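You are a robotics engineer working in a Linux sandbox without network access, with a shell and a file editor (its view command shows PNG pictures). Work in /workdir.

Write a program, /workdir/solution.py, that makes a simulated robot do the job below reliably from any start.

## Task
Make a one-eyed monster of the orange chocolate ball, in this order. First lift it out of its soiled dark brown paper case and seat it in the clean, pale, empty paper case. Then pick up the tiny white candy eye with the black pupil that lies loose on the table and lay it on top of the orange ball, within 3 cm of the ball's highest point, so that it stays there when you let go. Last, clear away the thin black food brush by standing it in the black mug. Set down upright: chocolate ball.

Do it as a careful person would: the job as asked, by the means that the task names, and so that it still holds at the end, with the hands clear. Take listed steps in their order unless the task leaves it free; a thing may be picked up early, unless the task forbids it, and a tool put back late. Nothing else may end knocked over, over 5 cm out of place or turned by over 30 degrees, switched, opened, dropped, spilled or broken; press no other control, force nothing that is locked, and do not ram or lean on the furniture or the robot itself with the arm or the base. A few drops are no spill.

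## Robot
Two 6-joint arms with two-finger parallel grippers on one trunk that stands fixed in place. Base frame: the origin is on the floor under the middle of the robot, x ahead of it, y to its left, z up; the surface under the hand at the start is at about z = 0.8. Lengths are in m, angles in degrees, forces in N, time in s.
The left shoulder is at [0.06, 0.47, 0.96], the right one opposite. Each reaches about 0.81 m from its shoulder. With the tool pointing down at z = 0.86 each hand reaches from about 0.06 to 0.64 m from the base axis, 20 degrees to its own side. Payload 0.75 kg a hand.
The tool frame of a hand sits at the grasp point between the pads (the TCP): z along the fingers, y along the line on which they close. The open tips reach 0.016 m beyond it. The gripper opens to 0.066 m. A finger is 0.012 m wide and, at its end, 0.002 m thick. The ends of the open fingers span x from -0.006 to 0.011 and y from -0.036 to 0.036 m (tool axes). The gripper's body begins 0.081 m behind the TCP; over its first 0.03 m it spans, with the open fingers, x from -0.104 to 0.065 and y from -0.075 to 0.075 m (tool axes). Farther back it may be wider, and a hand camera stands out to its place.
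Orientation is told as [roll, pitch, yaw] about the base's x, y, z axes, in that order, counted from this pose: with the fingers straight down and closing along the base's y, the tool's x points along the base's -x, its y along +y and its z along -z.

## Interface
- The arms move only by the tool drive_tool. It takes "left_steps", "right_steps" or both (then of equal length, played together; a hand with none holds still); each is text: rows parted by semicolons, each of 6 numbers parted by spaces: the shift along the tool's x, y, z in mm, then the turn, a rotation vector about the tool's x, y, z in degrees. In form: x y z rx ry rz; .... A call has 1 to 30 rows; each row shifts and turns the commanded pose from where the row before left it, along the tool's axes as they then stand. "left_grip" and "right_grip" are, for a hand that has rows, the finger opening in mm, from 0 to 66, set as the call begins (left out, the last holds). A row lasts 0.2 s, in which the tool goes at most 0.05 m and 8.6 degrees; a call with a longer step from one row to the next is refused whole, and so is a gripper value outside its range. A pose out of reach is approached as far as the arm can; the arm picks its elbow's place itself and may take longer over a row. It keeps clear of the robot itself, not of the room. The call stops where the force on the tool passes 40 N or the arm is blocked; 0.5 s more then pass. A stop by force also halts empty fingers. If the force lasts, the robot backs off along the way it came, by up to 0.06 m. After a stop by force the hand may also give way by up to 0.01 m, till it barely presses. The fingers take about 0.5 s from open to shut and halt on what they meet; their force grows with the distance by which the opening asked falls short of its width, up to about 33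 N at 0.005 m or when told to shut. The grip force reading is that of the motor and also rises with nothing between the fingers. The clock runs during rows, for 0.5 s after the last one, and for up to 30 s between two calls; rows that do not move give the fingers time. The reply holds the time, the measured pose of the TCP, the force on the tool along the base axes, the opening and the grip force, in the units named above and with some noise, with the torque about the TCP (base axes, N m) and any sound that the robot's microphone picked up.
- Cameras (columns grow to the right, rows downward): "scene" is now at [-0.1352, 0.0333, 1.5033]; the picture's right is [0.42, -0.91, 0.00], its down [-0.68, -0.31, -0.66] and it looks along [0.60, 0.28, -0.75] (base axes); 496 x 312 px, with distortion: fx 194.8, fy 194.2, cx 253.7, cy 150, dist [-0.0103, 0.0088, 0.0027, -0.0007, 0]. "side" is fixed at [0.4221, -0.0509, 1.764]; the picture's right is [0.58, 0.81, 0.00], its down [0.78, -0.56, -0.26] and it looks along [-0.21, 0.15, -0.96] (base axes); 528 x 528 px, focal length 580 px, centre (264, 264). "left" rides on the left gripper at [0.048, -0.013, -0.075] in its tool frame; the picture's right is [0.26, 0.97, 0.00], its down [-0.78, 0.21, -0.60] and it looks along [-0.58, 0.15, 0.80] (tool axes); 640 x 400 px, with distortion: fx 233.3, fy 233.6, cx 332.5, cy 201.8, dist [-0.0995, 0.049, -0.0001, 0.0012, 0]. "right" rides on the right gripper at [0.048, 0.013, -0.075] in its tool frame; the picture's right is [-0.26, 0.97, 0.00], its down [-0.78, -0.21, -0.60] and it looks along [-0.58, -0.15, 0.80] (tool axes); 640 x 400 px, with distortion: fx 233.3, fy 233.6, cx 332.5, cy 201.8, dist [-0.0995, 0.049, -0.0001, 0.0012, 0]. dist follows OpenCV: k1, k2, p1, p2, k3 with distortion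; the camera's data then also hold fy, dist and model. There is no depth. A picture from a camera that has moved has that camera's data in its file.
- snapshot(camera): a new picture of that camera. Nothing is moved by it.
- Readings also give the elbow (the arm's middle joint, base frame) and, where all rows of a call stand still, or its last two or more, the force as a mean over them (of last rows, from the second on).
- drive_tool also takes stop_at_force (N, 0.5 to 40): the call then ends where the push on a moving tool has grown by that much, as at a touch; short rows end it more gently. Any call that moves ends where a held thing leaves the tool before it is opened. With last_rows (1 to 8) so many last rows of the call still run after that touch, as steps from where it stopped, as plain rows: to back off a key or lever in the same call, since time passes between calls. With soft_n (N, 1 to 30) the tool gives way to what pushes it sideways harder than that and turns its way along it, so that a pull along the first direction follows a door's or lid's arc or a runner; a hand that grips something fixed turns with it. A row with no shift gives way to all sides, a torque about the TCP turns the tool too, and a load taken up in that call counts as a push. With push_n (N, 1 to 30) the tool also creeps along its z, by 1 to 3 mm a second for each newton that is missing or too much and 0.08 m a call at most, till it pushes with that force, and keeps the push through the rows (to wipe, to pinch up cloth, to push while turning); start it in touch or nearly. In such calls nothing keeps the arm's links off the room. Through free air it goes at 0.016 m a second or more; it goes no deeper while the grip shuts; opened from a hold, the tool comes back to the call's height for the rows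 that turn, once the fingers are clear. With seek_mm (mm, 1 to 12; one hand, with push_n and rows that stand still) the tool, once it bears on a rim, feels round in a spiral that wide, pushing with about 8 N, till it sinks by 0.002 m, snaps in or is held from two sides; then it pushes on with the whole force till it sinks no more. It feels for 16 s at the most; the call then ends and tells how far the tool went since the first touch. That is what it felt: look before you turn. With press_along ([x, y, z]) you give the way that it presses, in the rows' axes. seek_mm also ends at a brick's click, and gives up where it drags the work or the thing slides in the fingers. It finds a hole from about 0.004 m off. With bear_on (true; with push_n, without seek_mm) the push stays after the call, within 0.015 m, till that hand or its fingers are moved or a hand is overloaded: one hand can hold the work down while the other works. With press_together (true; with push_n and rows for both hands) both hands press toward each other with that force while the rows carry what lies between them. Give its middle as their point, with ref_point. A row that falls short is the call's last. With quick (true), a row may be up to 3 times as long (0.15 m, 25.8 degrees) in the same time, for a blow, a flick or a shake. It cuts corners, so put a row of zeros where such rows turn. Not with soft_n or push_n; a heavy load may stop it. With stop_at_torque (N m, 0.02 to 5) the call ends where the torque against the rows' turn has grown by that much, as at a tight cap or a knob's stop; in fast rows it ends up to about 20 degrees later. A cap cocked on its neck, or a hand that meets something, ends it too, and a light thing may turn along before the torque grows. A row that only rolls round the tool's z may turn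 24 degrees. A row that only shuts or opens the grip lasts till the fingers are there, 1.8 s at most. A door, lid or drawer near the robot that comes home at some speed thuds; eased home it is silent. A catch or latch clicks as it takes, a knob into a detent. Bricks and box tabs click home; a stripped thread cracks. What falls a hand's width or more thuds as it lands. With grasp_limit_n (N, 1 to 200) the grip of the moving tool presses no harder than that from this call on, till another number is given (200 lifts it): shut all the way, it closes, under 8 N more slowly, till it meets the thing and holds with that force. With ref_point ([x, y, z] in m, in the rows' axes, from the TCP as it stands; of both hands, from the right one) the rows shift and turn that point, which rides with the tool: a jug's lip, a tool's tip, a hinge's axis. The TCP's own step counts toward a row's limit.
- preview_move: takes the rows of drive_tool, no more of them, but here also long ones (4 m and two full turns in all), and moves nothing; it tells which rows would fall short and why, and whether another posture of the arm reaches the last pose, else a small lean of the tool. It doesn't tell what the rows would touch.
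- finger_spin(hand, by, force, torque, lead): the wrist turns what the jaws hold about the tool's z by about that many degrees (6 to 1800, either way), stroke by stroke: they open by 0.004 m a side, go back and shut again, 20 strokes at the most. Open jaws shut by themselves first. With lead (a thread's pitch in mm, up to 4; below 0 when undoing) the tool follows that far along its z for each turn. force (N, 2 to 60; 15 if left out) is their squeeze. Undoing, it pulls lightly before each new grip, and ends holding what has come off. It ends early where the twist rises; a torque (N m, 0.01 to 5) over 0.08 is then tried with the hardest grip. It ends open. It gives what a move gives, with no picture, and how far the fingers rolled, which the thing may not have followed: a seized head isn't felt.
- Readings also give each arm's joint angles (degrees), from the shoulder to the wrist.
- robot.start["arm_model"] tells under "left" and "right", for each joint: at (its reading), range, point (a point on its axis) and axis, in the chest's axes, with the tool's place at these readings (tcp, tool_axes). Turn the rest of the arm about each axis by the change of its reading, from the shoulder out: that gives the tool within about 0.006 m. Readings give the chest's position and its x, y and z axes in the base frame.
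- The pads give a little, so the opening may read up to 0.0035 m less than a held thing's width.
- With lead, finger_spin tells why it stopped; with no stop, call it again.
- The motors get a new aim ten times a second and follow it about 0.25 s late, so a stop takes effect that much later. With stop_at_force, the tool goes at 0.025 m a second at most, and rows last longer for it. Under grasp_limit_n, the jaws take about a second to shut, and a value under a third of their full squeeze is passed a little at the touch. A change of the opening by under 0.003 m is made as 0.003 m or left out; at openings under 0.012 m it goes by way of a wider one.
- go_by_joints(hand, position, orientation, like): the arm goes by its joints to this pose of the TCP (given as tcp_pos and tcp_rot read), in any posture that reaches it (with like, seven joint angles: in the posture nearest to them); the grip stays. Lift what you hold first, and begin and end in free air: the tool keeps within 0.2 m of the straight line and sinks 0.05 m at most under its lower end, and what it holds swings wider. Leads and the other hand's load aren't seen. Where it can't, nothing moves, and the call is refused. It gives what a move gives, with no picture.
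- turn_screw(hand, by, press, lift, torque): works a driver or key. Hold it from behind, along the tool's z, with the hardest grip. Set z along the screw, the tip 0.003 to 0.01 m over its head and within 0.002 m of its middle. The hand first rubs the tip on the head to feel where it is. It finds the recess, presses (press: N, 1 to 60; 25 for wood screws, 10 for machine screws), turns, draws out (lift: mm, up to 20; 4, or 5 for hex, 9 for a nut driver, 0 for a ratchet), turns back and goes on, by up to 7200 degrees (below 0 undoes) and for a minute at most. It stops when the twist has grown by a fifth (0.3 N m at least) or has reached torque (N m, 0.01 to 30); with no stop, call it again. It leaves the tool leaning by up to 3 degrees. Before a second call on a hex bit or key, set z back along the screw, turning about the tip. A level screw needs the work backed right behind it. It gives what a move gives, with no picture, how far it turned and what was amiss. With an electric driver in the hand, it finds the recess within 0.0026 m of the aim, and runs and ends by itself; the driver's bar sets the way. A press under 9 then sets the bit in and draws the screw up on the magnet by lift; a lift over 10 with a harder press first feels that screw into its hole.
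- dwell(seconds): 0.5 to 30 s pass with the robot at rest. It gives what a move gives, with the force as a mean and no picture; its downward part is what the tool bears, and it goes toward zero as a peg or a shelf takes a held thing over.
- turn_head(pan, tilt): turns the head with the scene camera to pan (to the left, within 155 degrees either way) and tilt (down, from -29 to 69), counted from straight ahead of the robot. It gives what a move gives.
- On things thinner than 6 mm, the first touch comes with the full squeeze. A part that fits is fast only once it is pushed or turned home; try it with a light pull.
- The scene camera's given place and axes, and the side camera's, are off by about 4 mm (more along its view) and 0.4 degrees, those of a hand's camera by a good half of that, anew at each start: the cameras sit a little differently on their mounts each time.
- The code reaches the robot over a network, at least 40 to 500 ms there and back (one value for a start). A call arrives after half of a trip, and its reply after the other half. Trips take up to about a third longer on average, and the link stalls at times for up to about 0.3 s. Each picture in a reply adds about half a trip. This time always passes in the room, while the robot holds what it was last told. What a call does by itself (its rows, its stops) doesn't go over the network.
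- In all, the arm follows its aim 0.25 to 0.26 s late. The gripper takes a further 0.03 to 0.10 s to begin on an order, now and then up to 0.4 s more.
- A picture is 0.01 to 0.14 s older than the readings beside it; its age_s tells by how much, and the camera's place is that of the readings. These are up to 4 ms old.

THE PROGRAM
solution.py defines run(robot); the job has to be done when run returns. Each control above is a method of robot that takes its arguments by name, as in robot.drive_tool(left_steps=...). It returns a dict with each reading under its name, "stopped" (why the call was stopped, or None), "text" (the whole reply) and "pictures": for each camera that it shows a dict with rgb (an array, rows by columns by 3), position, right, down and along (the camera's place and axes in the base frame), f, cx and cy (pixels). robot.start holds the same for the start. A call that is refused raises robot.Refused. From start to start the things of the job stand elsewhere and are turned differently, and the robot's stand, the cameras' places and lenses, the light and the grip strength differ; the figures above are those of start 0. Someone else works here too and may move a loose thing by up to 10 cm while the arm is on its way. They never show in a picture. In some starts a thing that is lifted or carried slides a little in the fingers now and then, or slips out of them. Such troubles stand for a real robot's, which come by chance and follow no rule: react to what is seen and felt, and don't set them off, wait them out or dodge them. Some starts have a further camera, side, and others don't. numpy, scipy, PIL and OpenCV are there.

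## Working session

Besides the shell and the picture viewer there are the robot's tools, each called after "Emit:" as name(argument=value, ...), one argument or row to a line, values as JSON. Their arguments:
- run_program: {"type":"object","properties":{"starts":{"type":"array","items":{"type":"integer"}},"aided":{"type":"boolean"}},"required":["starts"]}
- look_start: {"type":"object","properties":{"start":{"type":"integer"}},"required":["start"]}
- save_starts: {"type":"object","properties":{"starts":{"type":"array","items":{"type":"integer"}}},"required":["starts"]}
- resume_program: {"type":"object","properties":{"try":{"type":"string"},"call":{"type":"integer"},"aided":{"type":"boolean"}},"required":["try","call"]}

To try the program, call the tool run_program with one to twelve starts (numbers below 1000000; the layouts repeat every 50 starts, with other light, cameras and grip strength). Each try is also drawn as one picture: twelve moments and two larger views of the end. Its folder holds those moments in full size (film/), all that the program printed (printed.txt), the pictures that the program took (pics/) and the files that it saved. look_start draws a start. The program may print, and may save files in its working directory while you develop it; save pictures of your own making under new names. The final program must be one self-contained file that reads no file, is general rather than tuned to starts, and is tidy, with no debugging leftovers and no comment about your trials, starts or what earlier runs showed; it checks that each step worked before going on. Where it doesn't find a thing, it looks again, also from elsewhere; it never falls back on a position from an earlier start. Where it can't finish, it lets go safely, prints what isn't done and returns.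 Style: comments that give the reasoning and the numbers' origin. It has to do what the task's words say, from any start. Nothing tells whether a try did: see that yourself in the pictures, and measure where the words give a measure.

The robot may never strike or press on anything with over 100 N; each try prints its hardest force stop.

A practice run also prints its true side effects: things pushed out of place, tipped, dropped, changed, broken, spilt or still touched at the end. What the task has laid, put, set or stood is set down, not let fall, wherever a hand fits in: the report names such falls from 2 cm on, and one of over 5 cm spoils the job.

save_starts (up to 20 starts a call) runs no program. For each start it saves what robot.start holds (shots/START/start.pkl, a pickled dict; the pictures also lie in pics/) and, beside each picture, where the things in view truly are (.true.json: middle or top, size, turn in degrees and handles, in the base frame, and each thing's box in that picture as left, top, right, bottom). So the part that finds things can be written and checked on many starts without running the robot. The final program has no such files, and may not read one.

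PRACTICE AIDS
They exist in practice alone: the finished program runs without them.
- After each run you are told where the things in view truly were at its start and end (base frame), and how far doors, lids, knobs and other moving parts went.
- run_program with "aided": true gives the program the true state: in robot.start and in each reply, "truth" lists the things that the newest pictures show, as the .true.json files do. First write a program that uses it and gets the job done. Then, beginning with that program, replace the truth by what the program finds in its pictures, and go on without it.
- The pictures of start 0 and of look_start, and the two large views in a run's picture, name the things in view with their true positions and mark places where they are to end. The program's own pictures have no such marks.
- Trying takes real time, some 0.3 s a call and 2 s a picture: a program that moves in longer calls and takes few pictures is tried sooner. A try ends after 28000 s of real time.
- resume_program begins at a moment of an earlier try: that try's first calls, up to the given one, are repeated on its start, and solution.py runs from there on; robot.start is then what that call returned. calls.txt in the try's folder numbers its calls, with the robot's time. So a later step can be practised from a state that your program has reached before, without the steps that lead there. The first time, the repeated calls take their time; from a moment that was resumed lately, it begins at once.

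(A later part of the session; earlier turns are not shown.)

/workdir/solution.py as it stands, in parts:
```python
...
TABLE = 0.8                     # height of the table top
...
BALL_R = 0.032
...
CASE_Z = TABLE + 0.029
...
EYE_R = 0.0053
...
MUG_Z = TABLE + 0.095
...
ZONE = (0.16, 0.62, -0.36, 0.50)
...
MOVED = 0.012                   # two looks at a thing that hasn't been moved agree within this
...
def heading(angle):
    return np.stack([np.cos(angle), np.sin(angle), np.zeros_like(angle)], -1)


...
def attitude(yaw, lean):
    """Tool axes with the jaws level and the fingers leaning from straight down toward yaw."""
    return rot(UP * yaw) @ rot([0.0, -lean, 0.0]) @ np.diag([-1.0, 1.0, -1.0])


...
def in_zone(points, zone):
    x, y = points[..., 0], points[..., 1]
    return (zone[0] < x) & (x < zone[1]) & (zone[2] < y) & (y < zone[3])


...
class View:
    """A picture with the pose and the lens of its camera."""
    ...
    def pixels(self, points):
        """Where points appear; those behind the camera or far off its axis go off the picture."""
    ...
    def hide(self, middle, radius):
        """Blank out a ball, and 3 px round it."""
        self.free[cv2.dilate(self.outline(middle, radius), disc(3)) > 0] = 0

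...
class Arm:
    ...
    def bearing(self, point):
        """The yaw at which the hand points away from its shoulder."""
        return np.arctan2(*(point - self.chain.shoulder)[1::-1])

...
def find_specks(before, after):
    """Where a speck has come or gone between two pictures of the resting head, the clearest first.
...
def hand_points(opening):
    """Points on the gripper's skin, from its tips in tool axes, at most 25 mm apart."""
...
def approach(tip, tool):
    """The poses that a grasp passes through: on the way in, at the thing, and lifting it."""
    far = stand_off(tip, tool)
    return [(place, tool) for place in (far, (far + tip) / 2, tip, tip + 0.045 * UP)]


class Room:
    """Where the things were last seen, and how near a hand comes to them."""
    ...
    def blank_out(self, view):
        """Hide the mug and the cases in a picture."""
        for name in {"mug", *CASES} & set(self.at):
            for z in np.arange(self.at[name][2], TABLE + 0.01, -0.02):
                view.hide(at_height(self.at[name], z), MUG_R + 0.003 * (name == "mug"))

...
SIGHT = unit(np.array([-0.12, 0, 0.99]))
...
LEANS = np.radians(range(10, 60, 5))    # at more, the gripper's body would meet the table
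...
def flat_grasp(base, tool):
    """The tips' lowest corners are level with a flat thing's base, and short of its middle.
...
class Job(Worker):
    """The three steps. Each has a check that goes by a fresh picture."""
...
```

```bash
cd /workdir && cat > t112.py <<'EOF'
import json, cv2, numpy as np
import solution as S
from solution import *
def load(n):
    f = 'runs/076_start291/pics/%s_scene' % n
    d = json.load(open(f + '.json')); d['rgb'] = cv2.imread(f + '.png')[..., ::-1]
    return View(d)
a = load('044')
eye = np.array([0.576, -0.014, 0.805])
px = a.pixels(eye); print(px)
tiles = []
_peaks = S.peaks
for n in ('044', '111', '155', '338', '383'):
    b = load(n)
    S.peaks = lambda im, t, k: _peaks(im, 1.5, k)
    if n != '044':
        print(n, [(round(float(k), 1), np.round(1000 * p[:2]).tolist()) for k, p in find_specks(a, b) if in_zone(p, ZONE)][:7])
    c, r = np.round(px).astype(int)
    t = b.rgb[r - 20:r + 20, c - 20:c + 20].astype(np.uint8)
    tiles.append(cv2.resize(t, None, fx=8, fy=8, interpolation=cv2.INTER_NEAREST))
cv2.imwrite('pics/b.png', np.hstack(tiles)[..., ::-1])
EOF
python t112.py
```

```text
[276.05457287 115.79944605]
111 [(6.9, [350.0, -67.0]), (6.7, [402.0, -116.0]), (4.9, [547.0, -44.0]), (2.3, [497.0, 73.0]), (1.8, [545.0, 97.0])]
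155 [(7.0, [350.0, -67.0]), (5.0, [585.0, -10.0]), (5.0, [547.0, -44.0]), (2.3, [497.0, 73.0]), (1.8, [546.0, 97.0]), (1.6, [486.0, -20.0])]
338 [(6.6, [350.0, -67.0]), (5.5, [541.0, -29.0]), (4.8, [616.0, 138.0]), (4.5, [585.0, -10.0]), (2.6, [511.0, 95.0]), (2.0, [477.0, 141.0]), (1.6, [538.0, 92.0])]
383 [(7.0, [350.0, -67.0]), (4.9, [585.0, -10.0]), (4.9, [541.0, -29.0]), (4.5, [481.0, 204.0]), (4.4, [539.0, 94.0]), (2.5, [476.0, 274.0]), (2.5, [538.0, 243.0])]
```

View /workdir/pics/b.png

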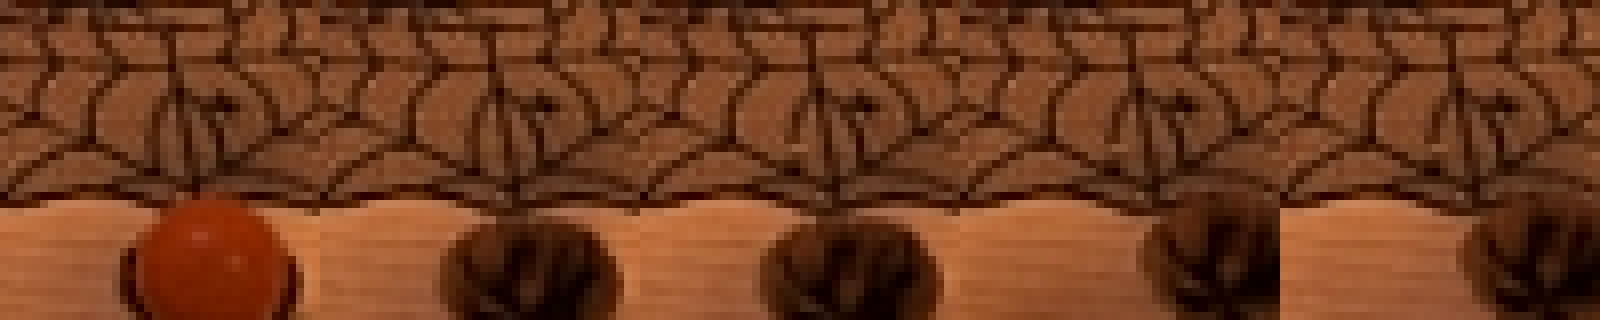

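```bash
cd /workdir && grep -n "def hide" -A10 solution.py; grep -n "^EYE_R\|^MUG_R\|^BALL_R\|^CASE_Z\|^EYE_H" solution.py; cat > t113.py <<'EOF'
import json, cv2, numpy as np
from solution import *
def load(n, shift):
    f = 'runs/076_start291/pics/%s_scene' % n
    d = json.load(open(f + '.json')); d['rgb'] = cv2.imread(f + '.png')[..., ::-1]
    v = View(d); v.place += shift; return v
room = Room()
room.at = {'soiled case': np.array([0.48, -0.04, CASE_Z]), 'clean case': np.array([0.48, 0.1, CASE_Z]), 'mug': np.array([0.42, 0.365, MUG_Z])}
for shift in ([0, 0, 0], [-0.008, -0.004, 0], [-0.012, 0.002, 0], [-0.005, -0.012, 0]):
  for eye_r, ball in ((EYE_R, 0), (MOVED, 1)):
    a, b = load('044', shift), load('155', shift)
    room.blank_out(a); room.blank_out(b)
    a.hide(np.array([0.347, -0.073, 0.804]), eye_r)
    if ball:
        a.hide(np.array([0.48, -0.04, 0.833]), BALL_R); b.hide(np.array([0.48, 0.1, 0.833]), BALL_R)
    print(shift, eye_r, ball, [(round(float(k), 1), np.round(1000 * p[:2]).tolist()) for k, p in find_specks(a, b) if in_zone(p, ZONE)][:7])
EOF
python t113.py; for k in 157 160 162 164 166 169 171 173 176; do python - <<EOF
import json,glob,numpy as np
for f in glob.glob('runs/076_start291/pics/%03d_*.json' % $k):
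    d=json.load(open(f)); p=np.array(d['position']); a=np.array(d['along']); print(f[-16:], np.round(p,3), np.round(p+a*(0.804-p[2])/a[2],3))
EOF
done
```

```text
216:    def hide(self, middle, radius):
217-        """Blank out a ball, and 3 px round it."""
218-        self.free[cv2.dilate(self.outline(middle, radius), disc(3)) > 0] = 0
219-
220-    def wood(self, image=None):
221-        """The light of the bare table, which fills at least a quarter of any picture of it."""
222-        return np.percentile((self.grey if image is None else image)[self.free > 0], 80)
223-
224-    def darkness(self, points, aside):
225-        """How much darker the points are than what lies to either side of them."""
226-        ground = np.minimum(self.sample(self.grey, points + aside), self.sample(self.grey, points - aside))
23:BALL_R = 0.032
28:CASE_Z = TABLE + 0.029
31:EYE_H = 0.004
32:EYE_R = 0.0053
37:MUG_R = 0.039
[0, 0, 0] 0.0053 0 [(5.0, [585.0, -10.0])]
[0, 0, 0] 0.012 1 [(5.0, [585.0, -10.0])]
[-0.008, -0.004, 0] 0.0053 0 [(5.0, [577.0, -14.0])]
[-0.008, -0.004, 0] 0.012 1 [(5.0, [577.0, -14.0])]
[-0.012, 0.002, 0] 0.0053 0 [(5.0, [573.0, -8.0])]
[-0.012, 0.002, 0] 0.012 1 [(5.0, [573.0, -8.0])]
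[-0.005, -0.012, 0] 0.0053 0 [(5.0, [580.0, -22.0])]
[-0.005, -0.012, 0] 0.012 1 [(5.0, [580.0, -22.0])]
cs/157_left.json [0.487 0.078 0.926] [ 0.886 -0.2    0.804]
cs/171_left.json [0.408 0.092 1.012] [ 0.581 -0.038  0.804]
cs/173_left.json [0.386 0.043 1.013] [0.598 0.083 0.804]
```

```bash
cd /workdir && cat > t114.py <<'EOF'
import json, glob, os, pickle, numpy as np
from solution import *
for f in sorted(glob.glob('runs/076_start291/pics/1[5-9]*.json')):
    d = json.load(open(f)); p = np.array(d['position'])
    if 'scene' in f: print(f[-16:]); continue
    cam = np.array([d['right'], d['down'], d['along']]).T
    s = -1 if 'right' in os.path.basename(f) else 1
    mount = np.array([[0.26 * s, 0.97, 0], [-0.78, 0.21 * s, -0.6], [-0.58, 0.15 * s, 0.8]]).T
    a = cam @ np.linalg.inv(mount) @ SIGHT
    print(f[-16:], np.round(p + a * (0.804 - p[2]) / a[2], 3), round((0.804 - p[2]) / a[2], 2))
class R:
    start = pickle.load(open('shots/41/start.pkl', 'rb')); Refused = KeyError
job = Job(R); room = job.room
room.front = 0.28
room.at = {'soiled case': np.array([0.48, -0.04, CASE_Z]), 'clean case': np.array([0.48, 0.1, CASE_Z]), 'ball': np.array([0.48, 0.1, 0.833]), 'mug': np.array([0.42, 0.365, MUG_Z])}
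for eye in ([0.577, -0.014, TABLE], [0.585, -0.01, TABLE], [0.57, -0.014, TABLE]):
    eye = np.array(eye); options = []
    for arm, lean, turn, length in itertools.product(job.arms, LEANS, range(-60, 61, 10), (0.025, 0.05)):
        yaw = arm.bearing(eye) + np.radians(turn)
        tool, stroke = attitude(yaw, lean), -length * heading(yaw)
        tip = flat_grasp(eye + 0.012 * heading(yaw), tool)
        merit = room.merit(arm, approach(tip, tool) + [(tip + stroke, tool)], hand_points(0.007), ["eye"])
        options.append((round(merit - lean / 2 - abs(turn) / 200 - 20 * stroke[0], 2), arm.side, round(np.degrees(lean)), turn, length))
    print(eye, sorted(options)[::-1][:4])
EOF
python t114.py; grep -n "def merit" -A26 solution.py
```

```text
s/153_right.json [0.484 0.122 0.804] 0.23
s/155_scene.json
cs/157_left.json [ 0.582 -0.011  0.804] 0.18
cs/159_left.json [ 0.587 -0.013  0.804] 0.18
s/163_right.json [ 0.577 -0.211  0.804] 0.18
s/165_right.json [ 0.576 -0.212  0.804] 0.18
s/167_right.json [ 0.574 -0.21   0.804] 0.17
cs/171_left.json [0.449 0.045 0.804] 0.22
cs/173_left.json [0.447 0.043 0.804] 0.22
s/177_right.json [0.448 0.031 0.804] 0.21
cs/181_left.json [0.458 0.046 0.804] 0.22
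cs/183_left.json [0.437 0.02  0.804] 0.25
cs/185_left.json [0.522 0.027 0.804] 0.25
cs/187_left.json [0.357 0.023 0.804] 0.25
cs/189_left.json [ 0.282 -0.002  0.804] 0.18
cs/192_left.json [ 0.276 -0.003  0.804] 0.18
cs/194_left.json [ 0.274 -0.006  0.804] 0.18
cs/196_left.json [ 0.28  -0.004  0.804] 0.18
cs/198_left.json [0.437 0.181 0.804] 0.25
[ 0.577 -0.014  0.8  ] [(np.float64(-8.26), 'right', 10, -20, 0.05), (np.float64(-8.26), 'right', 10, -30, 0.05), (np.float64(-8.26), 'left', 10, 30, 0.05), (np.float64(-8.27), 'left', 10, 20, 0.05)]
[ 0.585 -0.01   0.8  ] [(np.float64(-8.26), 'right', 10, -20, 0.05), (np.float64(-8.26), 'right', 10, -30, 0.05), (np.float64(-8.26), 'left', 10, 30, 0.05), (np.float64(-8.26), 'left', 10, 20, 0.05)]
[ 0.57  -0.014  0.8  ] [(np.float64(-8.26), 'right', 10, -20, 0.05), (np.float64(-8.26), 'right', 10, -30, 0.05), (np.float64(-8.26), 'left', 10, 30, 0.05), (np.float64(-8.27), 'left', 10, 20, 0.05)]
1284:    def merit(self, arm, poses, points, without=()):
1285-        """How well an arm can take all these poses: 1 with room to spare, -9 not at all.
1286-
1287-        Enough to spare is 8 mm from the things and 8 degrees from the joints' limits. A straighter
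1288-        elbow costs, too: friction then reads as a large force, from about 25 degrees as that of a stop.
1289-        """
1290-        merit, bend = 1.0, np.radians(45)
1291-        for tip, tool in poses:
1292-            q = arm.joints(tip, tool)
1293-            if q is None:
1294-                return -9.0
1295-            gap = self.clearance(tip, tool, points, without)
1296-            if gap < -0.002 - self.daring:      # margins and all, the gripper is smaller than its box
1297-                return -9.0
1298-            merit = min(merit, arm.leeway(q) / np.radians(8), gap / 0.008)
1299-            bend = min(bend, q[2] - arm.chain.straight)
1300-        strain = np.interp(np.degrees(bend), (22, 30, 45), (0.8, 0.2, 0))
1301-        return merit - strain + self.whim * self.dice.random()
1302-
1303-    def grasps(self, arm, place, lean, grasp, mm, without=()):
1304-        """(merit, tool axes) for each way to turn a hand for a grasp at this lean and opening.
1305-
1306-        grasp gives the fingertips' place for the thing's place and the tool axes.
1307-        """
1308-        # The camera's line of sight to the fingertips has to be free, too.
1309-        points = np.vstack([hand_points(mm / 1000), np.linspace(0, 1, 8)[:, None] * arm.lens_place])
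1310-        without = self.on_spot(place) + list(without)
```

```bash
cd /workdir && cmp solution.py final_v5.py.bak && echo same && grep -c "DEV\|truth\|open(" solution.py; grep -n -i "trial\|earlier run\|start [0-9]" solution.py; sed -n 1,20p solution.py; tail -24 solution.py
```

```text
same
0
"""One-eyed chocolate monster: ball into the clean case, eye onto the ball, brush into the mug.

The arms' readings are off by several degrees and their joints stick, while the ball leaves
1 mm of play on either side of the open fingers. So the program first calibrates itself (each
hand camera against its fingertips, the joints against the table's pattern), then measures every
thing from close by just before it acts, and checks each step in a new picture.

Units are m, s, N and radians, unless a name or a comment says otherwise.
"""
import collections
import contextlib
import itertools

import cv2
import numpy as np
from scipy.ndimage import binary_closing, grey_closing, label, map_coordinates, uniform_filter1d
from scipy.optimize import least_squares

# ---------------------------------------------------------------- sizes



def run(robot):
    job = Job(robot)
    ball, eye, brush = ("seating the ball in the clean case", "laying the eye on the ball",
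                        "standing the brush in the mug")
    steps = {ball: (job.move_ball, job.ball_is_seated, ("mug", "ball", "clean case")),
             eye: (job.place_eye, job.eye_is_on_ball, ("mug", "ball")),
             brush: (job.stow_brush, job.brush_is_in_mug, ("mug", "brush"))}
    undone = list(steps)
    if job.achieve(job.survey, lambda: job.first_view is not None, attempts=3):
        while undone:
            if job.achieve(*steps[undone[0]]):
                del undone[0]
            elif undone[0] == eye and job.fish_eye():
                undone.insert(0, ball)
            else:
                break
    # The eye lies loose on a ball that may rock, so it gets one more look when all else is over.
    if not undone and not job.achieve(*steps[eye]):
        undone = [eye]
    if not job.achieve(job.recover, job.hands_are_clear, attempts=3):
        undone.append("getting the hands clear")
    print("Not done: " + "; ".join(undone) if undone else "All done.")
```

View /workdir/runs/076_start273/film.png

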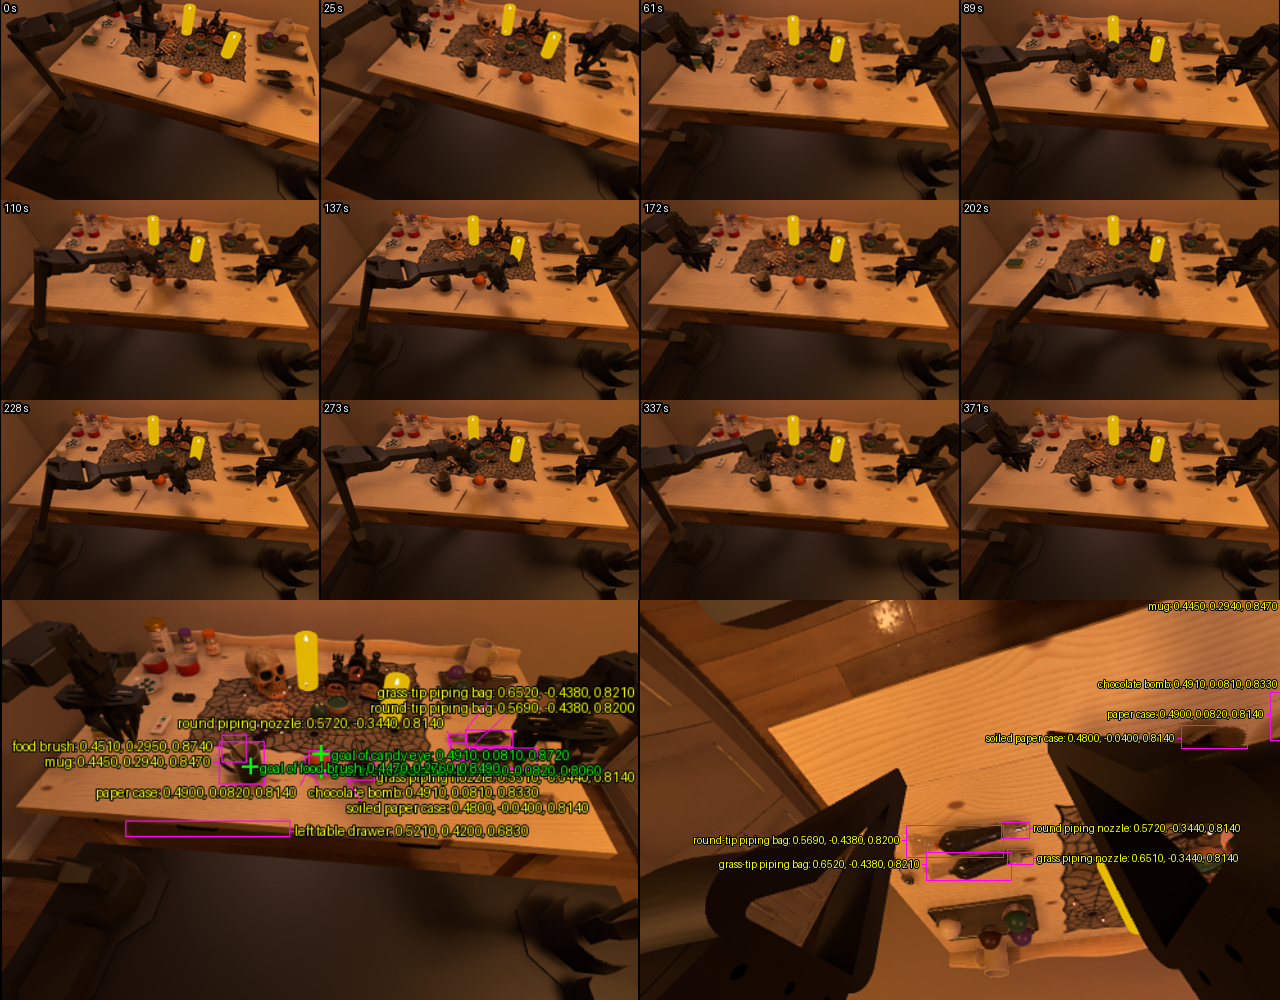

